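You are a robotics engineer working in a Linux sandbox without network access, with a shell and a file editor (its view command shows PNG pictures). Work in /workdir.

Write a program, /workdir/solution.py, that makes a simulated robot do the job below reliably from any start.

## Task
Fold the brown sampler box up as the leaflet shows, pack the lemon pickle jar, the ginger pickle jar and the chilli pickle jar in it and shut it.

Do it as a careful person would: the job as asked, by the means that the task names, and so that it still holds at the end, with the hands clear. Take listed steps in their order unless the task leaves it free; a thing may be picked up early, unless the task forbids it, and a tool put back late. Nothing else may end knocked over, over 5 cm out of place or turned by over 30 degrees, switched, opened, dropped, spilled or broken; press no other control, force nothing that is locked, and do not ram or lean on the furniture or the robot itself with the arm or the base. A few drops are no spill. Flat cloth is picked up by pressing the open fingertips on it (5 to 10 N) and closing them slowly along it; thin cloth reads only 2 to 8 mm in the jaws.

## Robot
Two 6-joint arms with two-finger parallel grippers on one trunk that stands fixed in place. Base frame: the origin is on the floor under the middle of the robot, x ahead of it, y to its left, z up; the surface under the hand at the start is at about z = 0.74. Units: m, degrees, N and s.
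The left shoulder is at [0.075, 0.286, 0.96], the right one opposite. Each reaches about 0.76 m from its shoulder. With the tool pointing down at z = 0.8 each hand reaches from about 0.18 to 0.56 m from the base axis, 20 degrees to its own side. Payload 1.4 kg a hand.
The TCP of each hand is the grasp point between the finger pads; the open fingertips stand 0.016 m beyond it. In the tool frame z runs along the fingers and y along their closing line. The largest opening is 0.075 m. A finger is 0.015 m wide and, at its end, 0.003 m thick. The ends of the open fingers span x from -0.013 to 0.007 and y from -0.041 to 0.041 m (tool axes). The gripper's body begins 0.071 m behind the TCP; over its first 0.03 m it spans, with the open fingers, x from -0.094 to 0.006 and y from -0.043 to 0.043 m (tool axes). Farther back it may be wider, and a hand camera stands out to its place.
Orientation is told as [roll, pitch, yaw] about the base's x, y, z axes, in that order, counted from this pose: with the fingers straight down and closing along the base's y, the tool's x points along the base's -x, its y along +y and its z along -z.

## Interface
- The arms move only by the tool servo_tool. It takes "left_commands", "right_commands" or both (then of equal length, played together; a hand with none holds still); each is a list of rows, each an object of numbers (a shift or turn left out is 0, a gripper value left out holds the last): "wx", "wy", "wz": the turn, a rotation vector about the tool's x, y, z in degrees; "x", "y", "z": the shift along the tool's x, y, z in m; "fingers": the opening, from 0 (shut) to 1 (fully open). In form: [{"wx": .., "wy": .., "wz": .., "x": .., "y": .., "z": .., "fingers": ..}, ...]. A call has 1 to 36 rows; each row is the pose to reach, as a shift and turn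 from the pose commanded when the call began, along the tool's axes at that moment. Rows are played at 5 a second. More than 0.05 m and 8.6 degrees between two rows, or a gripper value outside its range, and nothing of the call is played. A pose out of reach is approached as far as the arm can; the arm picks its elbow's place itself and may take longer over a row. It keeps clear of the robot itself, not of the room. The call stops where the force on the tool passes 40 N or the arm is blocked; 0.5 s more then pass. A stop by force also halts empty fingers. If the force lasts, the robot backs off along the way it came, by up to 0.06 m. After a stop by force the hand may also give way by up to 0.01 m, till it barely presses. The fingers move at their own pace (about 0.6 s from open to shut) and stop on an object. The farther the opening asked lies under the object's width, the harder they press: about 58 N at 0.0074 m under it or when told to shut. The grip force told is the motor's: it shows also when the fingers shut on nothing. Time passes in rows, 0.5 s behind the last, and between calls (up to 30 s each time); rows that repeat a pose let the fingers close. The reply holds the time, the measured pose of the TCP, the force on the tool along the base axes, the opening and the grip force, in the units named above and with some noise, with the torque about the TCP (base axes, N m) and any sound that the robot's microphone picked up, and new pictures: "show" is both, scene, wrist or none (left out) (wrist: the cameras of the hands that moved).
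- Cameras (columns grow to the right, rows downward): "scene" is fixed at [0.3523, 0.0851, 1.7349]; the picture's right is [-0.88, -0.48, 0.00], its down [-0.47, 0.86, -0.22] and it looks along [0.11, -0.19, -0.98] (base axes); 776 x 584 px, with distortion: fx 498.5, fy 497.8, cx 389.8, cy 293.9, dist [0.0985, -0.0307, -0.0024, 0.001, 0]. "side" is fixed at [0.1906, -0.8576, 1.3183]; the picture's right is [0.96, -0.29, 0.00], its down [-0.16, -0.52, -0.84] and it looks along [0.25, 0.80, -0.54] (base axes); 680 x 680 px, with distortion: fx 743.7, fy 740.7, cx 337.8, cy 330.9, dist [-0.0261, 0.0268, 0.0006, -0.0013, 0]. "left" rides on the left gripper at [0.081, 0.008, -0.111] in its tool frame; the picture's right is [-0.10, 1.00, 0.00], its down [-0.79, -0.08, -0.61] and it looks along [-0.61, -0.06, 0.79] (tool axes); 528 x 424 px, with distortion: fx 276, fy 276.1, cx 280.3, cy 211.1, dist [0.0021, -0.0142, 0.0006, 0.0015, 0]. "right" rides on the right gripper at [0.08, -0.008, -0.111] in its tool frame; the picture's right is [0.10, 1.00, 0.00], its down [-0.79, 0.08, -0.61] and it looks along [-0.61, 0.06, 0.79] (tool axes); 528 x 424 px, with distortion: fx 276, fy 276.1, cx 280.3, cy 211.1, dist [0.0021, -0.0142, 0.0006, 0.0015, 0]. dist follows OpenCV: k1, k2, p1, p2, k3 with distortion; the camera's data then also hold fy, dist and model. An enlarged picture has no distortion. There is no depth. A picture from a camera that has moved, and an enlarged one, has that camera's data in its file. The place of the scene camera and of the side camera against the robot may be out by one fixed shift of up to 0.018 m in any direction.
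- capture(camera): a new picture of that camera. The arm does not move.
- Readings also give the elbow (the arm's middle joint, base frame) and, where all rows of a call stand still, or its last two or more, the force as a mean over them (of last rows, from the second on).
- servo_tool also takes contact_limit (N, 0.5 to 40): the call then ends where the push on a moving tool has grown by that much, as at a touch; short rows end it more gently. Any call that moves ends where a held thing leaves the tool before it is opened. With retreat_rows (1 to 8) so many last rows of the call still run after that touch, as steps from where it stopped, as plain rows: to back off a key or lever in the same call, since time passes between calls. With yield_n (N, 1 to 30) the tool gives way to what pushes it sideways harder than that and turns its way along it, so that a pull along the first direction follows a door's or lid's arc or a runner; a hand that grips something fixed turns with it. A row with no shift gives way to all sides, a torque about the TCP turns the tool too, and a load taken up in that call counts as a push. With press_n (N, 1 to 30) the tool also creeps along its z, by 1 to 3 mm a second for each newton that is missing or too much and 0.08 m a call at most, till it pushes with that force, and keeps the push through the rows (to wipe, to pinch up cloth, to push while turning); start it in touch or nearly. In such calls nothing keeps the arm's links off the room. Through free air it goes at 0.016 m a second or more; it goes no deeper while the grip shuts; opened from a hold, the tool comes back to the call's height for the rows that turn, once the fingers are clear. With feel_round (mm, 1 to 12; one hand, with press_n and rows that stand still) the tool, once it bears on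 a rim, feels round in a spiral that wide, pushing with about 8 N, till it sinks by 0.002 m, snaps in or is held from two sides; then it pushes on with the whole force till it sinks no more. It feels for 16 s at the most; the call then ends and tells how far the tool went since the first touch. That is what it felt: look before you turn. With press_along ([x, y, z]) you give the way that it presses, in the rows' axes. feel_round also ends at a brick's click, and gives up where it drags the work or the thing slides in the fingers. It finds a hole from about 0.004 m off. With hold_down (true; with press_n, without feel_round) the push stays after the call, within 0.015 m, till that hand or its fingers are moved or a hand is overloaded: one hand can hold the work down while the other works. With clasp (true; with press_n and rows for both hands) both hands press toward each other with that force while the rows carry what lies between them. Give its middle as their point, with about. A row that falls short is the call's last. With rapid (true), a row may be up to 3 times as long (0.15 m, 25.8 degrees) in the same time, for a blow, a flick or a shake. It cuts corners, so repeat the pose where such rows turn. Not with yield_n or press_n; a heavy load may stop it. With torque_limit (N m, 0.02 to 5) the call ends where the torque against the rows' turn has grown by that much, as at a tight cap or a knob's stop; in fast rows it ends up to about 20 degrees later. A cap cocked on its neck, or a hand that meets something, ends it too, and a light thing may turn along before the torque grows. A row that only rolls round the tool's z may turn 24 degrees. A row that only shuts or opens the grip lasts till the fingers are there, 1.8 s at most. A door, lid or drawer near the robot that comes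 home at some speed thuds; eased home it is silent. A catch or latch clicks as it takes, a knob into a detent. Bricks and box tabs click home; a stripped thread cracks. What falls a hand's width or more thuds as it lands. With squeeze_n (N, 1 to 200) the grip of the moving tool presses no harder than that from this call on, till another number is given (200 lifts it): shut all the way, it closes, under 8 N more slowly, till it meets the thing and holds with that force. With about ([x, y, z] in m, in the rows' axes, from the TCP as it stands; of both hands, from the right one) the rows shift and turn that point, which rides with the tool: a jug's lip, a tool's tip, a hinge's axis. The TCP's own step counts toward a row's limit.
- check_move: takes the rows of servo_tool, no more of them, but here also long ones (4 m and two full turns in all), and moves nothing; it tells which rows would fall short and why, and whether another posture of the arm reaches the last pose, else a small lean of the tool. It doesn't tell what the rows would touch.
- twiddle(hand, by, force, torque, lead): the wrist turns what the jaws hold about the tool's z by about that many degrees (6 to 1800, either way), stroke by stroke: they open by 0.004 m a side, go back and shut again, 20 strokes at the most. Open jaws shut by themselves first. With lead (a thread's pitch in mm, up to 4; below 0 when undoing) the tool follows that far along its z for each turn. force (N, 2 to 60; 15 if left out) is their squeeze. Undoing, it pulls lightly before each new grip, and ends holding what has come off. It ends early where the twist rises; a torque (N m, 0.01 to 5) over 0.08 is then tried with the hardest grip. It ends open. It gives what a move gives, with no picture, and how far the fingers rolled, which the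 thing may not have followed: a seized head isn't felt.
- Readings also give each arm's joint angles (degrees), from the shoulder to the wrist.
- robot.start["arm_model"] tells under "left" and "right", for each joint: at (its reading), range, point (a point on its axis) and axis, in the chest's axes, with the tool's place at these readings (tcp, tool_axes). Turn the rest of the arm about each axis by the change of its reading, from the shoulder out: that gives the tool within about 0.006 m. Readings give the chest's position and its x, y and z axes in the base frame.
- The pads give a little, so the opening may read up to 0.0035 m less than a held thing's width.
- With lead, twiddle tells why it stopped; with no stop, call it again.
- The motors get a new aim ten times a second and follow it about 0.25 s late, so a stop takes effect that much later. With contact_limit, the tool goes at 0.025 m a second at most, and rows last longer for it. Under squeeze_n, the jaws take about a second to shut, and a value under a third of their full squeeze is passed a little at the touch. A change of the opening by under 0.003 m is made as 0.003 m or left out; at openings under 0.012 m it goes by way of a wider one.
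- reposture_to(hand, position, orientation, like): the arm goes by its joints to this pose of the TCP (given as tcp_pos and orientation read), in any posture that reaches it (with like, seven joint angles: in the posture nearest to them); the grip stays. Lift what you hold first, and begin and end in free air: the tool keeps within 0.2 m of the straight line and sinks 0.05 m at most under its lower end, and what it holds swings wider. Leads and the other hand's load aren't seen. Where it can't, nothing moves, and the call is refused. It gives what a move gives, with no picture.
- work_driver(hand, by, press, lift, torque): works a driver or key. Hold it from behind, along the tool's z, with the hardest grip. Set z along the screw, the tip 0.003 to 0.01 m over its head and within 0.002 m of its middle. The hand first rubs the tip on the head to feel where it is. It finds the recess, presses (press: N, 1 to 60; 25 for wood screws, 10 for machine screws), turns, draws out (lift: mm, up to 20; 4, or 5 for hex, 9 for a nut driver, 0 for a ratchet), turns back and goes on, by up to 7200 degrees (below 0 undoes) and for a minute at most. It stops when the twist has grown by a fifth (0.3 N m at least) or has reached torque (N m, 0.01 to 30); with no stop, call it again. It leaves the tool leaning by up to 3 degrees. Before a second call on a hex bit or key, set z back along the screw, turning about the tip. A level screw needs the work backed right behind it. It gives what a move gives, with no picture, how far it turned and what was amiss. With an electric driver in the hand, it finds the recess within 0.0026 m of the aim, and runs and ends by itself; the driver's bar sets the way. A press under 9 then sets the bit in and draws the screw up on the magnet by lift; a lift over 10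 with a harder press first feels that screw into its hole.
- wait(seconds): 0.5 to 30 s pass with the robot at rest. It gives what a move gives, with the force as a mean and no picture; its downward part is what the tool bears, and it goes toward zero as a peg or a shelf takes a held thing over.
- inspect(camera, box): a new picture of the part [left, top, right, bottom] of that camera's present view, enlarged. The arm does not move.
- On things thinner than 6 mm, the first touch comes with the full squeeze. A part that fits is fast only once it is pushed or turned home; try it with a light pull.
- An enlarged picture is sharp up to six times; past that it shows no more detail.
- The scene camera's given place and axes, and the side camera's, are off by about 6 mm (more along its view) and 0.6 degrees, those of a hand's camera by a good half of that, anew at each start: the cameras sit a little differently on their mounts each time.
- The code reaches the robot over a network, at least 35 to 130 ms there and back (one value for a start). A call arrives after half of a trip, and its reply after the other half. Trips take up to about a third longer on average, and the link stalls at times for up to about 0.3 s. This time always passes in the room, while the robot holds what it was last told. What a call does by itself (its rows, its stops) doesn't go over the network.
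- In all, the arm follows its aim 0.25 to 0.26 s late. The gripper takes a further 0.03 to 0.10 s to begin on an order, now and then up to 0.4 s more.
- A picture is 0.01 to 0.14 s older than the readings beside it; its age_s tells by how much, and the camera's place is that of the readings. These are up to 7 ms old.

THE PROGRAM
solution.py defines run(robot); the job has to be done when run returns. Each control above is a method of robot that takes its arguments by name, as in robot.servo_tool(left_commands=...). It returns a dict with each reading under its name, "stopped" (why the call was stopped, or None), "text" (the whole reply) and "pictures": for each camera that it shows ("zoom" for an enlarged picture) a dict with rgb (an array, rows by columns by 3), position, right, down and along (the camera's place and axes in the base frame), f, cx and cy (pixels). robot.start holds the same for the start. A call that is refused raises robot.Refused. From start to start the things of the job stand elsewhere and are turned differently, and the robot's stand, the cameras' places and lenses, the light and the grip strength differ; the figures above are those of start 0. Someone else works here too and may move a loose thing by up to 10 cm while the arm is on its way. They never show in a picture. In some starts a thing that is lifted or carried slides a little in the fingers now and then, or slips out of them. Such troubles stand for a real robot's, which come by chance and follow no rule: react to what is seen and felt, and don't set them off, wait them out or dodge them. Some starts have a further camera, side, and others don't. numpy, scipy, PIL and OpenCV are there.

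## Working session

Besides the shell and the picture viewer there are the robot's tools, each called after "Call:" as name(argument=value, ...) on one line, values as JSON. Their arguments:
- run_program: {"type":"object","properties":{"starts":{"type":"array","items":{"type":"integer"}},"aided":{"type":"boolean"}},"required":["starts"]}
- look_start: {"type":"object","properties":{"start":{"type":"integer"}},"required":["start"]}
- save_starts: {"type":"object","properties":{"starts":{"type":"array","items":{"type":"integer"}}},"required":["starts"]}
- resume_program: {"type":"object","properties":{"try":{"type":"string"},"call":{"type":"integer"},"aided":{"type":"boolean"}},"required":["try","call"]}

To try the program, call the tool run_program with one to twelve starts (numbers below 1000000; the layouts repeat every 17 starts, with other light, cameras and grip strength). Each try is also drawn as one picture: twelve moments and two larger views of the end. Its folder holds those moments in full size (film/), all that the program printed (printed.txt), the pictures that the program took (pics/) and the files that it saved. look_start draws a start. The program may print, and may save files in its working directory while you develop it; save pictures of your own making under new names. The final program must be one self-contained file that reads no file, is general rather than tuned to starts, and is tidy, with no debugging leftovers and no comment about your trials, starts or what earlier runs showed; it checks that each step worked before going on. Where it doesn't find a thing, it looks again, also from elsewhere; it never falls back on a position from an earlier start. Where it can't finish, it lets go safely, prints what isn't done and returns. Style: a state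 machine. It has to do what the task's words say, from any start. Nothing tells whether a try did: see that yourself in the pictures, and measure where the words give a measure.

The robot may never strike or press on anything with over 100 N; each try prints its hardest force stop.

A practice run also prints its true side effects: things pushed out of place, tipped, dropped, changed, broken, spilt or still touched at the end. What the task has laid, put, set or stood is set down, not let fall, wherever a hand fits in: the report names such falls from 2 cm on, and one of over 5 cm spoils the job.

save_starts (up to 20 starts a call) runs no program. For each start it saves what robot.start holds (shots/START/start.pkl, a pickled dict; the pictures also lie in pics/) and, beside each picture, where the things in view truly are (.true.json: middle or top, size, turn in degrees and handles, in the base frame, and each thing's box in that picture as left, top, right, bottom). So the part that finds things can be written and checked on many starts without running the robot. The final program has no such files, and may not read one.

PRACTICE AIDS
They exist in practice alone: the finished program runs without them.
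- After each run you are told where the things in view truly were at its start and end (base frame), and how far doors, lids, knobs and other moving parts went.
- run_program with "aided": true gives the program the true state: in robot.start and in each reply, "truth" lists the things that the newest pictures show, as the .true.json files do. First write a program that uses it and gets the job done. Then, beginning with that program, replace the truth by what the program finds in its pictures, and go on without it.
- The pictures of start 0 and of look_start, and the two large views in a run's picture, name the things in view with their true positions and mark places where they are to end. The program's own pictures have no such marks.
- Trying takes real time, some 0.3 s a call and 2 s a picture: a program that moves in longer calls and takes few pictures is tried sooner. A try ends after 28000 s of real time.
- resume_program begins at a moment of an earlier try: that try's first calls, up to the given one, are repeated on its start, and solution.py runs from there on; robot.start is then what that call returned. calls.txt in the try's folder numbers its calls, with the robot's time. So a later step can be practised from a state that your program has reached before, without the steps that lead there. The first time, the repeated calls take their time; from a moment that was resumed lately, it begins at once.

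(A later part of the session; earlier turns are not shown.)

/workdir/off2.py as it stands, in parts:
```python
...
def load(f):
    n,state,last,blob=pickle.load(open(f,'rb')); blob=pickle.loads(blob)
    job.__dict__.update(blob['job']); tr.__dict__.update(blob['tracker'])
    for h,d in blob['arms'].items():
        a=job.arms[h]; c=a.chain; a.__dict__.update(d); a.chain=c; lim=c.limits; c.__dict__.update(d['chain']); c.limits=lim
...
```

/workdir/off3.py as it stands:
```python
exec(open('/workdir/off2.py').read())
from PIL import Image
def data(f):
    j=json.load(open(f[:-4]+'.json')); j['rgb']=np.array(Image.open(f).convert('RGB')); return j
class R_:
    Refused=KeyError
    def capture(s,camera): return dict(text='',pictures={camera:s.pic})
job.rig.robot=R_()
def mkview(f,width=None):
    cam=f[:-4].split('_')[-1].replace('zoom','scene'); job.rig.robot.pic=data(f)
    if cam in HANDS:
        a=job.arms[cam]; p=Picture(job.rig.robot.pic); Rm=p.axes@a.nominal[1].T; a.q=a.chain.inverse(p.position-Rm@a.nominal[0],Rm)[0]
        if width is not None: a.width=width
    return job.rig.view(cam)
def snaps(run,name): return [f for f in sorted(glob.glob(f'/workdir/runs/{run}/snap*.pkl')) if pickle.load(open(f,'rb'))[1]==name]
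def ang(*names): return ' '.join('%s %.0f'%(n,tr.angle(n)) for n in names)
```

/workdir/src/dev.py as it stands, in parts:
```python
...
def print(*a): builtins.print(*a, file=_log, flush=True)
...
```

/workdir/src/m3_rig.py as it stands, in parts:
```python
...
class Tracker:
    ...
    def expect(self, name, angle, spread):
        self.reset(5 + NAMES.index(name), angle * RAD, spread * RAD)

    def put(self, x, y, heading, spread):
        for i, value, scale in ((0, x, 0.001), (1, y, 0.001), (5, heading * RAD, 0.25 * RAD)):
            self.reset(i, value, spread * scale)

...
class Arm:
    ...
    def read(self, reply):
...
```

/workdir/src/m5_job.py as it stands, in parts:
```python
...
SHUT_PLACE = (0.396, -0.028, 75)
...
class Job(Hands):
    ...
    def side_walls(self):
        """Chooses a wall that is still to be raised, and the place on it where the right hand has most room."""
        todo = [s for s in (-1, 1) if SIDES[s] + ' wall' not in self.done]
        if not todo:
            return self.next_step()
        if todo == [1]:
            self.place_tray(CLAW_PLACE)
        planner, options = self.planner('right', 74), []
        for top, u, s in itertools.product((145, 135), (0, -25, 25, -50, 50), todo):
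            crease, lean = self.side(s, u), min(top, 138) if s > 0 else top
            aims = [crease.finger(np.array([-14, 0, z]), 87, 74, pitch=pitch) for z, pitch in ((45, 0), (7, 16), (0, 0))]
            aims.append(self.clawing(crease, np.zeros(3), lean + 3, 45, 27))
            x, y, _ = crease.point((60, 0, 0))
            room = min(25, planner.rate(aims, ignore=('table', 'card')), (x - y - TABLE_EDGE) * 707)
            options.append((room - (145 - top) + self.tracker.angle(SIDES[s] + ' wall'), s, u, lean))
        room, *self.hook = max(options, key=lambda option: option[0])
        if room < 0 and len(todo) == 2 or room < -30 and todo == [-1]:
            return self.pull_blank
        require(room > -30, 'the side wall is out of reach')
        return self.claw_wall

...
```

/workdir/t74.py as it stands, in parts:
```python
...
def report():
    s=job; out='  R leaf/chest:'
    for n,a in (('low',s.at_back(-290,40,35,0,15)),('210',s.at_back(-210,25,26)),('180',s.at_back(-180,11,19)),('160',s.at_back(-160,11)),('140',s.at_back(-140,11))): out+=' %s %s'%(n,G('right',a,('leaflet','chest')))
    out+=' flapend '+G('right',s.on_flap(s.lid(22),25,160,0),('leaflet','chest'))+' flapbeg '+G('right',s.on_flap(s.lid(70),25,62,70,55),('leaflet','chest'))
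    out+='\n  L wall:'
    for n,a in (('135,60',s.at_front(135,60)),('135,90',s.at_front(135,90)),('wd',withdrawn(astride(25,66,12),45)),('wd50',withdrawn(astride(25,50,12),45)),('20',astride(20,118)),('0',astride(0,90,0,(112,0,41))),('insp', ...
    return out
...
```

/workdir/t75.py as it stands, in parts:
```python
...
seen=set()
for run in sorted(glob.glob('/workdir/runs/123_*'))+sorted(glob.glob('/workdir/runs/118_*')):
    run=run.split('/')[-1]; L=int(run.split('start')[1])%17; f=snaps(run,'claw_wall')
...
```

```bash
cd /workdir && cat src/m3_rig.py
```

```text
# ---------------------------------------------------------------- where things are

class Trouble(Exception):
    """A step did not work."""


def require(condition, problem):
    if not condition:
        raise Trouble(problem)


def error_modes(chain, q):
    """How the fingertips' true pose departs from the read one, per standard deviation of each cause: the arm's mount,
    its joints' offsets, the hand's build, the joints' sag, and play. The first two shift them least in the home posture."""
    tip, R, points, axes = chain.forward(q)
    J, (home_tip, _, home_J) = chain.jacobian(q)[2] * RAD, chain.home
    shift, swing = np.vstack([np.eye(3), np.zeros((3, 3))]) / 1000, np.vstack([np.zeros((3, 3)), np.eye(3)]) * RAD
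    base = swing - np.vstack([skew(tip - home_tip), np.zeros((3, 3))]) * RAD
    offsets = J - np.vstack([home_J[:3], np.zeros((3, 6))]) * RAD
    load = np.cross(axes, points - tip + R[:, 2] * 0.12)[:, 2] * 9.81
    return np.hstack([shift * 2.2, base * 0.4, offsets * [0.7, 0.7, 0.7, 2.8, 2.1, 2.3], shift @ frame(axes[5], axes[4]) * 0.9,
                      swing @ R * 0.3, J * load * np.repeat([0.04, 0.5], 3), shift * 1.5, swing * 0.35])


class Tracker:
    """A Kalman filter over the box's pose and creases, the errors of the arms and the fixed camera, and the jars."""
    SOURCE = {'scene': slice(20, 26), 'left': slice(26, 56), 'right': slice(56, 86)}
    WRIST, SAG = np.arange(9, 12), np.arange(18, 24)
    JAR = {jar: 86 + 2 * i for i, jar in enumerate(LIDS)}

    def __init__(self):
        self.x = np.zeros(92)
        self.x[:3] = 0.4, -0.1, TABLE
        for hand in HANDS:
            self.x[self.SOURCE[hand].start + self.SAG] = 1.4
        self.P = np.diag(np.r_[0.02, 0.02, 0.001, 0.002, 0.002, 0.06, np.full(14, 0.005), np.ones(72)] ** 2)
        self.posture = dict.fromkeys(HANDS, np.zeros(6))
        self.outline, self.locked, self.leaflet = Outline(), set(), None

    @staticmethod
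    def placed(x):
        return Frame(x[:3], turn([x[3], x[4], 0]) @ turn([0, 0, x[5]]))

    @property
    def state(self):
        return self.x.copy(), self.P.copy()

    @state.setter
    def state(self, state):
        self.x, self.P = state[0].copy(), state[1].copy()

    @property
    def box(self):
        return self.placed(self.x.copy())

    @box.setter
    def box(self, box):
        self.x[:3], self.x[3:5] = box.origin, rotvec(box.axes @ rot(UP, -self.heading))[:2]

    @property
    def heading(self):
        return self.x[5] / RAD

    def angle(self, name):
        return self.x[5 + NAMES.index(name)] / RAD

    def panel(self, name, box=None, **creases):
        """The frame in which a panel has its coordinates of the flat blank; the box may be given another frame or other angles."""
        angles, box = [creases.get(crease, self.angle(crease)) * RAD for crease in NAMES[1:]], box or self.box
        R, t = (part[NAMES.index(name)] for part in unfold(angles))
        return Frame(box.point(t), box.axes @ R)

    def surface(self):
        return self.outline.surface(self.x[6:20])

    def reset(self, i, value, spread):
        self.P[i], self.P[:, i] = 0, 0
        self.x[i], self.P[i, i] = value, spread ** 2

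    def expect(self, name, angle, spread):
        self.reset(5 + NAMES.index(name), angle * RAD, spread * RAD)

    def put(self, x, y, heading, spread):
        for i, value, scale in ((0, x, 0.001), (1, y, 0.001), (5, heading * RAD, 0.25 * RAD)):
            self.reset(i, value, spread * scale)

    def loosen(self, spread, **creases):
        """Allows for the box having slid by about this many millimetres, and for creases having moved, unless they are locked."""
        self.P[[0, 1, 5], [0, 1, 5]] += (spread * np.array([0.001, 0.001, 0.25 * RAD])) ** 2
        for name in creases.keys() - self.locked:
            self.P[5 + NAMES.index(name), 5 + NAMES.index(name)] += (creases[name] * RAD) ** 2

    def lock(self, name, angle):
        self.expect(name, angle, 0.3)
        self.locked.add(name)

    def kept(self, hand, q):
        """The share of the arm's local error at the last look that still holds in this posture."""
        return math.exp(-np.sum((q - self.posture[hand]) ** 2))

    def error(self, hand, chain, q):
        return error_modes(chain, q) @ (self.x[self.SOURCE[hand]] * np.r_[np.ones(24), np.full(6, self.kept(hand, q))])

    def arrive(self, hand, q):
        local, kept = np.arange(self.SOURCE[hand].stop - 6, self.SOURCE[hand].stop), 0.9 * self.kept(hand, q)
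        self.x[local] *= kept
        self.P[local] *= kept
        self.P[:, local] *= kept
        self.P[local, local] += 1 - kept ** 2
        self.posture[hand] = q

    def observe(self, view):
        """Updates the state from a view, if the box's edges are found in it; gives the fit or None."""
        self.loosen(0, **{name: 1 for name in NAMES[1:] if abs(self.angle(name)) > 6})
        M = np.zeros((26, len(self.x)))
        M[:20, :20], M[20:, self.SOURCE[view.camera]] = np.eye(20), view.modes

        def place(y):
            box, eye = self.placed(y), view.eye(y[20:])
            return y[6:20], eye.axes.T @ box.axes, eye.local(box.origin) / 1000

        y, S = M @ self.x, M @ self.P @ M.T
        fit = fit_outline(view.picture, y, S, box_outline(self.outline, place), card_edges)
        if fit is None or fit['weight'].sum() < 3:
            return None
        fit['score'] = (fit['support'] - 0.4) @ fit['weight']
        fit['weight'] *= np.where(fit['tags'][:, 1], 0.25, 1)
        fit['quality'] = np.average(fit['support'], weights=fit['weight'])
        if fit['quality'] < 0.5:
            return None
        gain = np.linalg.solve(S + np.eye(26) * 1e-13, M @ self.P).T
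        self.x = self.x + gain @ (fit['x'] - y)
        self.P = self.P + gain @ (fit['P'] - S) @ gain.T
        self.P = (self.P + self.P.T) / 2
        return fit

    def calibrate(self, view):
        """The same for an early view from a hand, whose wrist may be so far off that the fit has to be begun from several sides."""
        before, best = self.state, (0, self.state)
        wrist = self.SOURCE[view.camera].start + self.WRIST
        for step in [0] + [far * self.P[i] / math.sqrt(self.P[i, i]) for i in wrist for far in (-2.5, 2.5)]:
            self.x += step
            fit = self.observe(view)
            if fit and fit['score'] > 1.1 * best[0]:
                best = fit['score'], self.state
            self.state = before
            if fit and fit['quality'] > 0.7 and fit['surprise'] < 20:
                break
        self.state = best[1]

    def jar(self, jar):
        return np.r_[self.x[self.JAR[jar]:][:2], TABLE]

    def put_jar(self, jar, place, spread):
        for k in (0, 1):
            self.reset(self.JAR[jar] + k, place[k], spread / 1000)

    def sight(self, view, jar):
        """Updates the state from where a view shows a jar's lid; tells whether it does."""
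        found = spot_lid(view.picture, self.eye(view), jar)
        if found is None:
            return False
        seen, i = self.eye(view).local(found[0]), self.JAR[jar]

        def miss(x):
            X = view.eye(view.modes @ x[self.SOURCE[view.camera]]).local((x[i], x[i + 1], LID_HEIGHT))
            return X[:2] * seen[2] / X[2] - seen[:2]

        for moved in (np.linalg.norm(found[0][:2] - self.x[i:i + 2]) > 0.15, True):
            if moved and found[1] > CLEAR_LID and self.P[i, i] < 0.5:
                return False
            if moved:
                self.put_jar(jar, found[0], 100)
            error = miss(self.x)
            H = np.array([miss(self.x + d) - error for d in np.eye(len(self.x)) * 1e-5]).T / 1e-5
            S = H @ self.P @ H.T + np.eye(2) * found[1] ** 2
            if error @ np.linalg.solve(S, error) < 14:
                break
        gain = np.linalg.solve(S, H @ self.P).T
        self.x, self.P = self.x - gain @ error, self.P - gain @ S @ gain.T
        return True

    def eye(self, view):
        return view.eye(view.modes @ self.x[self.SOURCE[view.camera]])


class View(collections.namedtuple('View', 'camera picture carrier mount modes')):
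    """A picture with the read pose of what carries its camera, the mount on that, and the modes of its error."""

    def eye(self, error):
        R = turn(error[3:]) @ self.carrier.axes
        return Frame(self.carrier.origin + error[:3] + R @ self.mount[0], R @ self.mount[1])


# ---------------------------------------------------------------- the robot

CHEST = np.array([[-0.1, -0.43, 0.80], [0.15, 0.43, 0.89]])
HEAD = np.array([[-0.15, -0.15, 0.89], [0.05, 0.15, 1.5]])


def hand_balls(opening):
    """Balls that cover a hand, in the tool's axes from between the fingertips: x, y, z and radius."""
    finger = [(x, y + opening / 2, z, r) for x, y, z, r in (
        (2, 2, -5, 5), (-9, 2, -5, 5), (1, 4, -16, 6), (-17, 3, -16, 6), (0, 6, -29, 8), (-28, 4, -29, 7),
        (-3, 9, -45, 11), (-40, 5, -44, 9), (-6, 12, -65, 15), (-56, 6, -61, 11), (-74, 6, -77, 12))]
    finger += [(-15, 26, -100, 24), (-72, 22, -100, 22)]
    middle = [(-35, 0, -110, 28), (0, 0, -135, 36), (0, 0, -175, 45), (50, 0, -140, 12), (90, 0, -138, 20)]
    return np.array(finger + [(x, -y, z, r) for x, y, z, r in finger] + middle) / 1000


class Arm:
    """One arm: its kinematics, its camera's mount, its last readings and the pose last commanded."""
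    STIFFNESS = np.array([250, 400, 350, 11, 12, 10.0])

    def __init__(self, name, start, tracker):
        self.name, self.tracker = name, tracker
        self.chain = Chain(start['arm_model'][name], np.array(start['chest position']))
        self.read(start)
        self.command, self.stopped = self.reading, False
        picture, (tip, R) = Picture(start['pictures'][name]), self.reading
        self.nominal = R.T @ (picture.position - tip), R.T @ picture.axes
        self.mount = fit_mount(picture, *self.nominal)

    def read(self, reply):
        def value(key):
            return np.array(reply[f'{self.name}_{key}'])
        R = Rotation.from_euler('xyz', value('orientation'), degrees=True).as_matrix() @ DOWN
        self.reading = value('tcp_pos') + R[:, 2] * TIP, R
        self.joints = value('joint angles')
        self.q = self.joints[Chain.JOINTS] * RAD
        self.width, self.grip, self.force = float(value('width')) * 1000, float(value('grip_force')), value('ft_force')

    @property
    def pose(self):
        """Where the fingertips truly are."""
        return self.true_pose(self.q, *self.reading)

    @property
    def astray(self):
        return np.linalg.norm(self.command[0] - self.reading[0])

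    def true_pose(self, q, tip, R):
        error = self.tracker.error(self.name, self.chain, q)
        return Aim(tip + error[:3], turn(error[3:]) @ R)

    def radial(self, point):
        return bearing(point - self.chain.points[0])

    def distance(self, point):
        return np.linalg.norm((point - self.chain.points[0])[:2])

    def solve(self, aim, q=None):
        """Posture and margin to the limits for an aim, and the pose to command so that the soft joints give its force."""
        q = self.chain.inverse(aim.tip, aim.R, q)[0]
        for _ in range(4):
            error, last = self.tracker.error(self.name, self.chain, q), q
            q, margin = self.chain.inverse(aim.tip - error[:3], turn(-error[3:]) @ aim.R, q)
            if np.abs(q - last).max() * np.linalg.norm(error[3:]) < 0.002:
                break
        bent = q
        if aim.force is not None:
            lever = np.zeros(3) if aim.at is None else aim.at - aim.tip
            bent = q + self.chain.jacobian(q)[2].T @ np.r_[aim.force, np.cross(lever, aim.force)] / self.STIFFNESS
        return q, margin, self.chain.forward(np.clip(bent, *self.chain.limits.T))[:2]

    def balls(self, Q, opening, errors=None):
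        """Centres and radii of balls that cover the hand and the arm, for a stack of postures with these errors of pose."""
        errors = self.errors(Q) if errors is None else errors
        tip, R, points, axes = self.chain.forward(Q)
        hand, k = hand_balls(opening), np.linspace(0, 1, 5)[:, None]
        offsets = hand[:, :3] @ R.transpose(0, 2, 1)
        links = [points[:, None, a] * (1 - k) + points[:, None, a + 1] * k for a in (2, 3)]
        links.append(points[:, None, 4] - axes[:, None, 4] * self.chain.axes[0, 2] * 0.045)
        centres = np.concatenate([(tip + errors[:, :3])[:, None] + offsets + np.cross(errors[:, None, 3:], offsets)] + links, 1)
        return centres, np.r_[hand[:, 3], np.full(5, 0.05), np.full(5, 0.045), 0.038]

    def errors(self, Q):
        return np.array([self.tracker.error(self.name, self.chain, q) for q in Q])


class Rig:
    """Moves the arms through aims and takes pictures."""

    def __init__(self, robot, tracker):
        self.robot, self.tracker, self.heard = robot, tracker, ''
        self.arms = {name: Arm(name, robot.start, tracker) for name in HANDS}
        self.scene = {key: value for key, value in robot.start['pictures']['scene'].items() if key != 'rgb'}
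        self.scene_size = robot.start['pictures']['scene']['rgb'].shape[1::-1]

    def rows(self, ways, pace):
        """Evenly spaced commands for each hand, with the hands' aims kept in step."""
        rows = {name: [] for name in ways}
        last = {name: (self.arms[name].command, self.arms[name].q) for name in ways}
        for i in range(max(map(len, ways.values()))):
            legs = {}
            for name, aims in ways.items():
                aim, (begin, q) = aims[min(i, len(aims) - 1)], last[name]
                if aim.tip is not None:
                    q, margin, end = self.arms[name].solve(aim, q)
                    require(margin > -3, 'a pose is out of reach')
                    last[name] = end, q
                end = last[name][0]
                legs[name] = begin, end[0] - begin[0], rotvec(begin[1].T @ end[1]), aim.opening
            n = math.ceil(max(max(np.linalg.norm(d) / 0.04, np.linalg.norm(w) / (8.4 * RAD), 0.01) for _, d, w, _ in legs.values()) / pace)
            for name, ((tip, R), d, w, opening) in legs.items():
                rows[name] += [(tip + d * k / n, R @ turn(w * k / n), opening) for k in range(1, n + 1)]
        return rows

    def move(self, ways, pace=1.0, holding=False, **options):
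        """Plays the aims of one hand or both. Unless a hand is holding a jar, card that leaves the jaws ends nothing."""
        rows = self.rows(ways, pace)
        while any(rows.values()):
            commands = {}
            for name, poses in rows.items():
                tip0, R0 = self.arms[name].command
                commands[name + '_commands'] = [
                    dict(zip(('x', 'y', 'z', 'wx', 'wy', 'wz'), np.r_[R0.T @ (tip - tip0 - (R - R0)[:, 2] * TIP), rotvec(R0.T @ R) / RAD].tolist()),
                         **({} if opening is None else {'fingers': float(np.clip(opening / 75, 0, 1))}))
                    for tip, R, opening in poses[:36]]
            reply = self.take(self.call('servo_tool', **commands, **options))
            row = re.search(r'stopped in row (\d+)', reply['text'])
            missed = any(float(far) > 0.008 or float(askew) > 4 for far, askew in re.findall(r'short by ([\d.]+) m and ([\d.]+)', reply['text']))
            done, short = int(row.group(1)) if row else 36, reply['stopped'] or missed
            for name, arm in self.arms.items():
                if name in rows:
                    arm.command = rows[name][:done][-1][:2]
                if (short or 'now the measured one' in reply['text']) and (name in rows or f'{name} hand' in reply['text']):
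                    arm.command, arm.stopped = arm.reading, True
                arm.stopped |= name in rows and 'short by' in reply['text']
            if short:
                require('held thing left' in reply['text'] and not holding, reply['stopped'] or 'a pose is out of reach')
                rows = {name: self.bridge(self.arms[name].command, poses[min(done, len(poses) - 1):]) for name, poses in rows.items()}
            else:
                rows = {name: poses[36:] for name, poses in rows.items()}

    @staticmethod
    def bridge(begin, poses):
        """The remaining commands, led into from where a stop left the hand."""
        (tip, R), (end_tip, end_R, opening) = begin, poses[0]
        return [(tip + (end_tip - tip) * k, R @ turn(rotvec(R.T @ end_R) * k), opening) for k in (1 / 3, 2 / 3)] + poses

    def settle(self, hand):
        """Commands the pose of a hand in free air outright, where the pose that its rows count from is known only roughly."""
        arm = self.arms[hand]
        if arm.stopped or arm.astray > 0.004:
            tip, R = arm.command
            with contextlib.suppress(Trouble):
                self.take(self.call('reposture_to', hand=hand, position=(tip - R[:, 2] * TIP).tolist(), like=arm.joints.tolist(),
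                                    orientation=Rotation.from_matrix(R @ DOWN).as_euler('xyz', degrees=True).tolist()))
                arm.stopped = False

    def call(self, control, **arguments):
        try:
            reply = getattr(self.robot, control)(**arguments)
        except self.robot.Refused as refusal:
            raise Trouble(str(refusal)) from refusal
        self.heard += reply['text']
        return reply

    def take(self, reply):
        for arm in self.arms.values():
            arm.read(reply)
        return reply

    def wait(self, seconds):
        self.take(self.call('wait', seconds=seconds))

    def view(self, camera, centre=None, half=0.3):
        """A new view, with the robot masked out; the fixed camera's may be enlarged round a point."""
        if centre is None or camera in HANDS:
            reply = self.call('capture', camera=camera)
        else:
            X = np.array([self.scene[key] for key in ('right', 'down', 'along')]) @ (centre - self.scene['position'])
            uv, reach = X[:2] / X[2] * self.scene['f'] + [self.scene['cx'], self.scene['cy']], half * self.scene['f'] / X[2]
            window = np.r_[np.maximum(uv - reach, 0), np.minimum(uv + reach, self.scene_size)].astype(int).tolist()
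            reply = self.call('inspect', camera=camera, box=window)
        picture = Picture(reply['pictures'].get('zoom') or reply['pictures'][camera])
        if camera in HANDS:
            arm = self.arms[camera]
            if arm.width > 74 and arm.mount[2] < 0.9:
                arm.mount = max(arm.mount, fit_mount(picture, *arm.nominal), key=lambda mount: mount[2])
            self.tracker.arrive(camera, arm.q)
            R = picture.axes @ arm.nominal[1].T
            view = View(camera, picture, Frame(picture.position - R @ arm.nominal[0], R), arm.mount, error_modes(arm.chain, arm.q))
            for piece in hand_pieces(arm.width):
                picture.hide((piece - arm.mount[0]) @ arm.mount[1], 1)
        else:
            view = View(camera, picture, Frame(picture.position, picture.axes), (np.zeros(3), np.eye(3)),
                        np.diag([0.008] * 3 + [0.6 * RAD] * 3))
        eye = self.tracker.eye(view)
        picture.hide(eye.local(np.array(list(itertools.product(*CHEST.T)))) / 1000, 3)
        for name, arm in self.arms.items():
            if name != camera:
                centres, radii = arm.balls(arm.q[None], arm.width)
                upper_arm = np.linspace(*arm.chain.forward(arm.q)[2][1:3], 7)
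                picture.hide_balls(eye.local(np.vstack([centres[0], upper_arm])) / 1000, np.r_[radii, np.full(7, 0.045)] + 0.012)
        return view


class Planner:
    """Finds ways for an arm that keep clear of the room, the box, the jars and the other arm."""

    def __init__(self, rig, hand, jars, depth, opening, load=0):
        self.depth, self.leaflet = depth, rig.tracker.leaflet
        self.arm, self.opening, self.load, self.jars = rig.arms[hand], opening, load, np.reshape(list(jars), (-1, 3))
        other = rig.arms[HANDS[1 - HANDS.index(hand)]]
        centres, radii = other.balls(other.q[None], other.width)
        self.other = centres[0, radii > 0.0105], radii[radii > 0.0105] + 0.012
        self.card = cKDTree(rig.tracker.box.point(rig.tracker.surface()))

    def balls(self, Q, errors):
        C, r = self.arm.balls(Q, self.opening, errors)
        return (np.concatenate([C, C[:, [0, 13]].mean(1)[:, None]], 1), np.r_[r, self.load]) if self.load else (C, r)

    def gaps(self, Q, errors=None):
        """For each posture, the least gap to each kind of obstacle. The robot keeps clear of its own body by its readings."""
        C, r = self.balls(Q, errors)
        true_and_read = np.array([C, self.balls(Q, np.zeros((len(Q), 6)))[0]])
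        x, y, z = C.transpose(2, 0, 1)
        jar = np.hypot(np.maximum(np.linalg.norm(C[..., None, :2] - self.jars[:, :2], axis=-1) - 0.022, 0),
                       np.maximum(z - TABLE - 0.04, 0)[..., None]).min(2, initial=1)
        leaflet = (0.69 + 0.75 * (z - TABLE) - x + y) * 0.62
        if self.leaflet:
            across, _, before = standing(*self.leaflet).local(C).transpose(2, 0, 1)
            leaflet = np.max([before, np.abs(across) - LEAFLET[0] / 2], 0) / 1000 - 0.008
        gaps = dict(table=z - TABLE, wall=(self.depth + 0.07 - x - y) * 0.71, jar=jar, leaflet=np.maximum(leaflet, z - TABLE - 0.27),
                    chest=np.linalg.norm(true_and_read - np.clip(true_and_read, *CHEST), axis=-1).min(0) - 0.25 * r,
                    head=np.linalg.norm(C - np.clip(C, *HEAD), axis=-1),
                    card=np.minimum(self.card.query(C, distance_upper_bound=0.09)[0], 0.09) - HALF / 1000,
                    arm=(np.linalg.norm(C[:, :, None] - self.other[0], axis=-1) - self.other[1]).min(2))
        return {kind: (gap - r).min(1) for kind, gap in gaps.items()}

    def rate(self, aims, ignore=()):
        """The least gap in millimetres along these aims. An arm that is nearly stretched counts as a small gap."""
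        Q, q = [], None
        for aim in aims:
            q, margin, _ = self.arm.solve(aim, q)
            if margin < 0:
                return -1000
            Q.append(q)
        gaps = dict(self.gaps(np.array(Q)), elbow=(np.array(Q)[:, 2] / RAD - Chain.ELBOW_EASY) / 1000)
        return min(gap.min() * 1000 for kind, gap in gaps.items() if kind not in ignore)

    def route(self, goal):
        """Postures from the present one to the goal, and how badly they cut into the wanted gaps."""
        chain, rng = self.arm.chain, np.random.default_rng(0)
        ends = np.array([self.arm.q, goal])
        end_tips, end_gaps, end_errors = chain.forward(ends)[0], self.gaps(ends), self.arm.errors(ends)

        def dense(vias, degrees):
            knots = [ends[0], *vias, ends[1]]
            return np.vstack([np.linspace(a, b, int(np.abs(b - a).max() / (degrees * RAD)) + 2)[1:] for a, b in zip(knots, knots[1:])])

        def cost(vias):
            Q = dense(vias, 2.5)
            travelled = np.linalg.norm(chain.forward(Q)[0][:, None] - end_tips, axis=2)
            short = sum(np.maximum(np.minimum(0.03, (end_gaps[kind] + 0.25 * travelled).min(1)) - 0.003 - gap, 0).sum()
                        for kind, gap in self.gaps(Q, np.linspace(*end_errors, len(Q))).items())
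            return short * 3000 + len(Q), short

        low, high = np.maximum(chain.limits[:, 0] + 0.05, [-3, -3, Chain.ELBOW_EASY * RAD, -3, 0.25, -3]), chain.limits[:, 1] - [0.05, 0.05, 0.1, 0.05, 0.25, 0.05]
        vias, best = [], cost([])
        for k in range(500 if best[1] > 0 else 0):
            fresh = k < 100 or not len(vias)
            around = np.linspace(*ends, 5)[1:4] if fresh else vias
            trial = around + rng.normal(size=(3, 6)) * (0.08 if fresh else rng.choice([0.03, 0.12]))
            trial = np.clip(trial + rng.normal(size=6) * (0.35 if fresh else 0.04), low, high)
            if (result := cost(trial)) < best:
                vias, best = trial, result
            if k > 160 and best[1] < 0.001:
                break
        return dense(vias, 6), best[1]
```

```bash
cd /workdir && cat src/m4_hands.py | sed -n 1,260p; cat t74.py
```

```text
# ---------------------------------------------------------------- moves and looks that all steps share

REST = {'left': Aim(np.array([0.27, 0.27, 0.95]), facing(0)), 'right': Aim(np.array([0.27, -0.42, 0.95]), facing(0))}

# The places of the table that a hand looks at in search of a jar.
LOOKOUTS = [('left', 0.55, 0.1), ('right', 0.58, -0.08), ('left', 0.45, 0.2), ('left', 0.42, -0.05), ('right', 0.4, -0.3)]

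# Grips on a jar, each reaching farther than the last: the hand's pitch, and how far the fingertips pass the jar's middle.
GRIPS = ((22, 3), (30, 5), (38, 7), (45, 8), (50, 8), (55, 8), (59, 7), (59, 3))

# The hand's pitches between which a fallen jar is turned up, the fullest turn first.
RIGHTING = ((-30, 55), (-17, 55), (-30, 45), (-5, 55), (-17, 45), (-30, 30), (3, 57))

# How a jar is moved: by which hand, in which grip, and how far the hand is swung round at the jar and at its new place.
Move = collections.namedtuple('Move', 'hand grip swing place last_swing')


def raised(aim, millimetres, opening=None):
    return Aim(aim.tip + UP * millimetres / 1000, aim.R, aim.opening if opening is None else opening)


def withdrawn(aim, millimetres, opening=None):
    return Aim(aim.tip - aim.R[:, 2] * millimetres / 1000, aim.R, aim.opening if opening is None else opening)


class Hands:
    """What the two hands can do with the box, and what they know of it."""

    def __init__(self, robot):
        self.tracker = Tracker()
        self.rig = Rig(robot, self.tracker)
        self.arms = self.rig.arms
        self.found, self.done, self.pinching, self.failures = set(), set(), set(), collections.Counter()
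        self.depth, self.pinch_radius, self.tipped, self.picked = 0.70, 20, None, None
        self.stowed, self.fallen, self.upset, self.tried = {}, {}, set(), []

    def go(self, hand, aims, **options):
        self.rig.move({hand: aims}, **options)

    def planner(self, hand, opening, without=None, load=0):
        return Planner(self.rig, hand, [self.tracker.jar(jar) for jar in LIDS if jar in self.found - {without}], self.depth, opening, load)

    def travel(self, hand, goal):
        """Goes to an aim by a way that keeps clear of everything."""
        arm = self.arms[hand]
        if arm.astray > 0.01:
            arm.command, arm.stopped = arm.reading, True
        q, margin, _ = arm.solve(goal)
        require(margin > -3, 'a pose is out of reach')
        opening = arm.width if goal.opening is None else goal.opening
        postures, cut = self.planner(hand, max(opening, arm.width)).route(q)
        require(cut < 0.15, f'the {hand} hand finds no free way')
        aims = [arm.true_pose(q, *arm.chain.forward(q)[:2])._replace(opening=goal.opening) for q in postures[:-1]]
        self.go(hand, aims + [goal], pace=0.5 if postures[:, 2].min() < Chain.ELBOW_EASY * RAD else 1, squeeze_n=200)
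        self.rig.settle(hand)

    def resting(self, hand):
        return np.linalg.norm(self.arms[hand].pose.tip - REST[hand].tip) < 0.04

    def rest(self, hand):
        if not self.resting(hand):
            self.travel(hand, REST[hand])

    def rest_both(self):
        for hand in HANDS:
            self.rest(hand)

    def view(self, camera):
        return self.rig.view(camera, self.tracker.box.point((-60, 0, 30)))

    def search(self, headings):
        """Finds the box anew in the fixed camera's picture."""
        view, tracker = self.rig.view('scene'), self.tracker
        before, found = tracker.state, []
        for place in spot_box(view.picture, tracker.eye(view), tracker.surface(), tracker.box.origin, headings):
            tracker.put(*place, 10)
            found.append(self.explain([view], 0))
            tracker.state = before
        state = max(found, key=lambda fit: fit[0])[2]
        require(state, 'the box is not to be seen')
        tracker.state = state

    def explain(self, views, slide, guesses=({},), spread=0):
        """The best fit to these views, if the box has slid by about this much: score, support and state."""
        tracker, before, best = self.tracker, self.tracker.state, (0, 0, None)
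        for guess in guesses:
            tracker.loosen(slide)
            for crease, angle in guess.items():
                tracker.expect(crease, angle, spread)
            fits = [fit for view in views if (fit := tracker.observe(view))]
            score = sum(fit['score'] for fit in fits)
            if score > best[0] + (0.5 if best[2] else 0.15):
                best = score, min(fit['quality'] for fit in fits), tracker.state
            tracker.state = before
        return best

    def locate(self, *cameras, guesses=({},), spread=9):
        """Looks at the box with these cameras, and searches for it if they do not show it where it was.
        Of several guesses at the angles of its creases, the one that leads to the best fit is taken."""
        views = [self.view(camera) for camera in cameras]
        score, quality, state = self.explain(views, 0, guesses, spread)
        if quality < 0.66:
            slid = self.explain(views, 15, guesses, spread)
            if slid[0] > 1.3 * score + 0.5 and slid[1] > 0.6:
                state = slid[2]
        if state is None:
            if 'scene' not in cameras:
                return self.locate('scene', *cameras, guesses=guesses, spread=spread)
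            self.search(self.tracker.heading + np.arange(-40, 41, 5))
            state = self.explain(views, 0, guesses, spread)[2]
        self.tracker.state = state or self.tracker.state
        for jar, place in self.stowed.items():
            self.tracker.put_jar(jar, self.tracker.box.point(place), 4)
        if 'scene' in cameras and self.slope() < 85:
            self.notice_moved_jars(views[cameras.index('scene')])

    def find_leaflet(self):
        """Sees where the leaflet stands. Until then the hands keep away from the whole far side of the table."""
        views = [self.rig.view('scene')]
        for azimuth in (-50, -35):
            if not self.tracker.leaflet:
                self.travel('left', Aim(np.array([0.35, -0.02, 1.02]), facing(azimuth, 50), 75))
                views.append(self.rig.view('left'))
                self.tracker.leaflet = spot_leaflet([(view.picture, self.tracker.eye(view)) for view in views])
        self.rest('left')

    def slope(self):
        return self.tracker.angle('back') + self.tracker.angle('lid')

    def measure(self, crease, angles, *cameras):
        """The angle of a crease that has been worked and should now be near one of these angles."""
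        self.locate(*cameras, guesses=[{crease: angle} for angle in angles])
        return self.tracker.angle(crease)

    def approach(self, hand, goal, *cameras):
        """Goes to goal() and looks, until that place holds still."""
        for _ in range(3):
            aim = goal()
            self.travel(hand, aim)
            self.locate(*cameras, hand)
            if np.linalg.norm(goal().tip - aim.tip) < 0.015:
                return
        raise Trouble('the box does not stay where it was seen')

    def pinch(self, hand, aim, thinnest, thickest, what):
        """Shuts the jaws. Where the grip stays weak, as on card that they have met askew, they follow it up with a steady squeeze."""
        arm = self.arms[hand]
        self.go(hand, [aim._replace(opening=0)] * 4, squeeze_n=200)
        if arm.grip < 30:
            self.go(hand, [Aim(opening=0)] * 8, squeeze_n=40)
        require(thinnest < arm.width < thickest, f'{what} is not in the jaws')

    def hold_down(self, hand, u, v, pitch):
        """Pins the blank to the table with the shut fingertips."""
        def aim():
            tip = self.tracker.box.point((u, v, 3))
            return Aim(tip, facing(self.arms[hand].radial(tip), pitch), 0)

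        self.approach(hand, lambda: raised(aim(), 60))
        self.go(hand, [raised(aim(), z) for z in (25, 12, 6, 2)] + [aim()._replace(force=-UP * n) for n in (4, 8, 8)])
        level = raised(aim(), (self.arms[hand].pose.tip - aim().tip)[2] * 1000)
        self.go(hand, [level._replace(force=-UP * n) for n in (12, 18)])

    def lift_off(self, hand):
        self.go(hand, [raised(self.arms[hand].pose, z) for z in (10, 70)])

    def side(self, s, u=0):
        return self.tracker.box.crease((u, s * 81.5, HALF), (0, s, 0), (-1, 0, 0))

    def front(self, v=0):
        return self.tracker.box.crease((86.5, v, HALF), (1, 0, 0), ALONG)

    def on_far_wall(self, angle, opening, radius=20, force=None):
        return self.side(-1, -42).astride(angle, opening, radius, 24, force)

    def press_far_wall(self, angle, newtons):
        """Keeps the pinched far wall at an angle and the tray pressed on the table."""
        self.go('right', [self.on_far_wall(angle, 0, self.pinch_radius, -UP * min(newtons, 7))] * 2, pace=0.3)
        if newtons > 7:
            self.pinch_radius = np.linalg.norm(self.side(-1).local(self.arms['right'].pose.tip)[::2])
            self.go('right', [self.on_far_wall(angle, 0, self.pinch_radius, -UP * newtons)])
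        self.tracker.expect('far wall', angle, 2)

    def on_roll(self, v, z, opening, pitch, lean=90):
        return self.front(v).jaws((-3.5, 0, z - HALF), lean, opening, pitch)

    def take_far_wall(self):
        if 'right' not in self.pinching:
            self.approach('right', lambda: self.on_far_wall(self.tracker.angle('far wall'), 40, 90))
            aim = self.on_far_wall(self.tracker.angle('far wall'), 40)
            self.go('right', [aim])
            self.pinch('right', aim, 1, 4.5, 'the far wall')
            self.pinching.add('right')
            self.pinch_radius = np.linalg.norm(self.side(-1).local(self.arms['right'].pose.tip)[::2])

    def take_front_wall(self):
        if 'left' not in self.pinching:
            self.approach('left', lambda: self.on_roll(10, 85, 40, 35))
            self.go('left', [self.on_roll(10, 12, 40, 35)])
            self.pinch('left', self.on_roll(10, 12, 0, 35), 7.5, 12, 'the front wall')
            self.pinching.add('left')

    def let_go(self, hand):
        """Opens the jaws off the wall that they pinch and draws them back."""
        if hand in self.pinching:
            pose = self.arms[hand].pose._replace(opening=28)
            self.go(hand, [pose] * 3 + [withdrawn(pose, 25), raised(withdrawn(pose, 25), 50)], squeeze_n=200)
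            self.pinching.discard(hand)
            self.tracker.loosen(2)

    def grip_on_box(self, hand):
        """A function that gives the hand's aim for a frame of the box that it holds."""
        box, grip = self.tracker.box, self.arms[hand].pose
        return lambda to: Aim(to.point(box.local(grip.tip)), to.axes @ box.axes.T @ grip.R)

    def box_place(self):
        return *self.tracker.box.origin[:2], self.tracker.heading

    def way_to(self, place):
        return np.linspace(self.box_place(), place, 7)

    def swept(self, *places):
        """The points of the table that the box passes over on its way to these places, with room to fold and to hold it."""
        u, v, _ = self.tracker.outline.cloud.T
        needed = self.tracker.outline.cloud[(u < 135) & (np.abs(v) < 105) | ('front wall' not in self.done)]
        return cKDTree(np.vstack([lying(*at).point(needed)[:, :2] for place in places for at in self.way_to(place)]))

    def carry(self, hand, place):
        """Slides the box, which the hand has pinched, to another place and presses it flat there."""
        for tolerance in (5, 9):
            if self.misplaced(place, tolerance):
                require(not self.jars_near(self.swept(place), 0.02), 'a jar stands in the way')
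                aim_for = self.grip_on_box(hand)
                aims = [raised(aim_for(lying(*at)), 2) for at in self.way_to(place)]
                self.go(hand, aims + [raised(aims[-1], -2)._replace(force=-UP * n) for n in (0, 5, 8, 8, 3)], pace=0.5)
                self.tracker.put(*place, 4)
                self.locate('scene', hand)

    def misplaced(self, place, tolerance):
        return np.abs(np.subtract(self.box_place(), place) / (0.001, 0.001, 0.4)).max() > tolerance

    # ---- jars

    def packed(self, jar):
        return np.abs(self.tracker.box.local(self.tracker.jar(jar))[:2]).max() < 68

    def jars_near(self, points, distance):
        return [jar for jar in LIDS if not self.packed(jar) and points.query(self.tracker.jar(jar)[:2])[0] < distance]

    def notice_moved_jars(self, view):
        for jar in self.found - self.done - self.upset:
            seen = spot_lid(view.picture, self.tracker.eye(view), jar)
            if seen and seen[1] < CLEAR_LID and np.linalg.norm((seen[0] - self.tracker.jar(jar))[:2]) > 0.025:
                self.tracker.put_jar(jar, seen[0], 10)

    def sight_fallen(self, view, jar):
        if lies := spot_fallen(view.picture, self.tracker.eye(view), jar):
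            self.tracker.put_jar(jar, lies[0], 5)
            self.fallen[jar] = lies[1]

exec(open('/workdir/off3.py').read())
def astride(gape, flap, clear=0, lower=None):
    edge = (-86.5, 0, HALF) + way(180 - HELD_BACK) * 48.9 + way(gape) * 163
    upper = edge - way(gape) * 22 + way(gape + 90) * (HALF + clear)
    u, _, z = upper - (lower or edge + way(gape - flap) * 21 + way(gape - flap + 90) * (HALF + clear))
    return job.at_front(upper[0], upper[2], math.degrees(math.atan2(-u, z)), math.hypot(u, z))
def G(h,aim,kinds):
    q,m,_=job.arms[h].solve(aim); g=job.planner(h,aim.opening or 0).gaps(q[None]); return '%s'%'/'.join('%.0f'%(g[k][0]*1000) for k in kinds)+('' if m>5 else '(m%.0f)'%m)
def report():
    s=job; out='  R leaf/chest:'
    for n,a in (('low',s.at_back(-290,40,35,0,15)),('210',s.at_back(-210,25,26)),('180',s.at_back(-180,11,19)),('160',s.at_back(-160,11)),('140',s.at_back(-140,11))): out+=' %s %s'%(n,G('right',a,('leaflet','chest')))
    out+=' flapend '+G('right',s.on_flap(s.lid(22),25,160,0),('leaflet','chest'))+' flapbeg '+G('right',s.on_flap(s.lid(70),25,62,70,55),('leaflet','chest'))
    out+='\n  L wall:'
    for n,a in (('135,60',s.at_front(135,60)),('135,90',s.at_front(135,90)),('wd',withdrawn(astride(25,66,12),45)),('wd50',withdrawn(astride(25,50,12),45)),('20',astride(20,118)),('0',astride(0,90,0,(112,0,41))),('insp',s.at_front(115,120,60,60))): out+=' %s %s'%(n,G('left',a,('wall',)))
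    return out
if __name__=='__main__':
  for run,k,place in (('123_start206',0,(.399,-.039,80)),('123_start218',0,(.401,-.028,80)),('123_start219',0,(.394,-.021,74)),('123_start219',1,(.402,-.012,73)),('123_start219',2,(.409,-.003,73)),('123_start216',0,(.396,-.028,76))):
    load(snaps(run,'lower_lid')[k]); print(run,np.array(job.box_place())*(1000,1000,1),'depth',round(job.depth,3)); tr.put(*place,1); tr.expect('back',16,1); tr.expect('lid',42,1); print(report())
```

```bash
cd /workdir && cat > t76.py <<'EOF'
exec(open('/workdir/t74.py').read().split("if __name__")[0])
seen=set()
for run in sorted(glob.glob('/workdir/runs/123_*'))+sorted(glob.glob('/workdir/runs/118_*')):
    run=run.split('/')[-1]; L=int(run.split('start')[1])%17; f=snaps(run,'claw_wall')
    if not f or L in seen: continue
    seen.add(L); load(f[0]); tr.put(*SHUT_PLACE,1); tr.expect('back',16,1); tr.expect('lid',42,1)
    print('L',L,run,'depth %.3f'%job.depth,'leaflet',None if not tr.leaflet else np.round(np.multiply(tr.leaflet,(1000,1000,1)[:len(tr.leaflet)]))); print(report())
EOF
python3 t76.py
```

```text
L 1 123_start205 depth 0.716 leaflet [ 580. -332.  -55.]
  R leaf/chest: low 56/9 210 73/37 180 81/42 160 100/46 140 118/51 flapend 199/12 flapbeg 280/131
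  L wall: 135,60 18 135,90 18 wd 180 wd50 196 20 116 0 147 insp 39
L 2 123_start206 depth 0.732 leaflet [ 382. -377.  -34.]
  R leaf/chest: low 18/8 210 8/35 180 10/39 160 26/42 140 39/47 flapend 126/8 flapbeg 218/132
  L wall: 135,60 18 135,90 18 wd 192 wd50 208 20 115 0 158 insp 39
L 9 123_start213 depth 0.815 leaflet [ 568. -293.  -59.]
  R leaf/chest: low 23/7 210 31/35 180 41/40 160 59/44 140 77/49 flapend 153/9 flapbeg 232/132
  L wall: 135,60 98 135,90 98 wd 251 wd50 267 20 196 0 217 insp 119
L 11 123_start215 depth 0.862 leaflet [ 550. -242.  -61.]
  R leaf/chest: low 16/6 210 -23/33 180 -14/38 160 5/42 140 23/47 flapend 101/6 flapbeg 180/129
  L wall: 135,60 129 135,90 129 wd 283 wd50 300 20 227 0 250 insp 150
L 12 123_start216 depth 0.772 leaflet [ 469. -353.  -38.]
  R leaf/chest: low 58/10 210 54/38 180 57/43 160 73/47 140 91/52 flapend 175/13 flapbeg 264/133
  L wall: 135,60 47 135,90 47 wd 219 wd50 236 20 145 0 186 insp 68
L 14 123_start218 depth 0.767 leaflet [ 400. -386.  -51.]
  R leaf/chest: low 10/10 210 22/37 180 29/42 160 48/47 140 66/52 flapend 148/13 flapbeg 231/132
  L wall: 135,60 55 135,90 55 wd 216 wd50 233 20 153 0 183 insp 76
L 15 123_start219 depth 0.716 leaflet [ 406. -428.  -35.]
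  R leaf/chest: low 60/7 210 52/34 180 56/39 160 72/42 140 82/47 flapend 168/8 flapbeg 260/131
  L wall: 135,60 11 135,90 11 wd 180 wd50 196 20 107 0 147 insp 32
L 16 123_start220 depth 0.848 leaflet [ 547. -233.  -55.]
  R leaf/chest: low 19/-15 210 15/15 180 28/19 160 35/22 140 46/26 flapend 113/-13 flapbeg 195/133
  L wall: 135,60 108 135,90 108 wd 274 wd50 291 20 206 0 241 insp 130
L 0 118_start187 depth 0.777 leaflet [ 577. -389.  -36.]
  R leaf/chest: low 159/8 210 153/35 180 157/40 160 174/44 140 183/50 flapend 268/10 flapbeg 359/130
  L wall: 135,60 51 135,90 51 wd 223 wd50 240 20 147 0 190 insp 72
L 3 118_start190 depth 0.805 leaflet [ 604. -335.  -49.]
  R leaf/chest: low 97/10 210 107/37 180 114/42 160 131/47 140 148/52 flapend 230/13 flapbeg 314/132
  L wall: 135,60 65 135,90 65 wd 244 wd50 261 20 161 0 211 insp 86
L 4 118_start191 depth 0.764 leaflet [ 403. -413.  -44.]
  R leaf/chest: low 34/10 210 37/37 180 42/42 160 58/47 140 77/52 flapend 165/13 flapbeg 252/132
  L wall: 135,60 45 135,90 45 wd 214 wd50 230 20 141 0 181 insp 66
L 6 118_start193 depth 0.716 leaflet [ 364. -404.  -46.]
  R leaf/chest: low 5/10 210 9/37 180 14/43 160 31/47 140 50/52 flapend 137/13 flapbeg 223/129
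  L wall: 135,60 -5 135,90 -5 wd 176 wd50 197 20 89 0 140 insp 15
L 7 118_start194 depth 0.711 leaflet [ 553. -281.  -49.]
  R leaf/chest: low 35/7 210 45/35 180 53/40 160 71/44 140 89/49 flapend 166/8 flapbeg 250/128
  L wall: 135,60 12 135,90 12 wd 176 wd50 193 20 109 0 143 insp 33
L 13 118_start200 depth 0.720 leaflet [ 616. -314.  -33.]
  R leaf/chest: low 161/5 210 150/32 180 153/36 160 169/40 140 176/45 flapend 264/6 flapbeg 357/132
  L wall: 135,60 24 135,90 24 wd 183 wd50 200 20 121 0 150 insp 45
```

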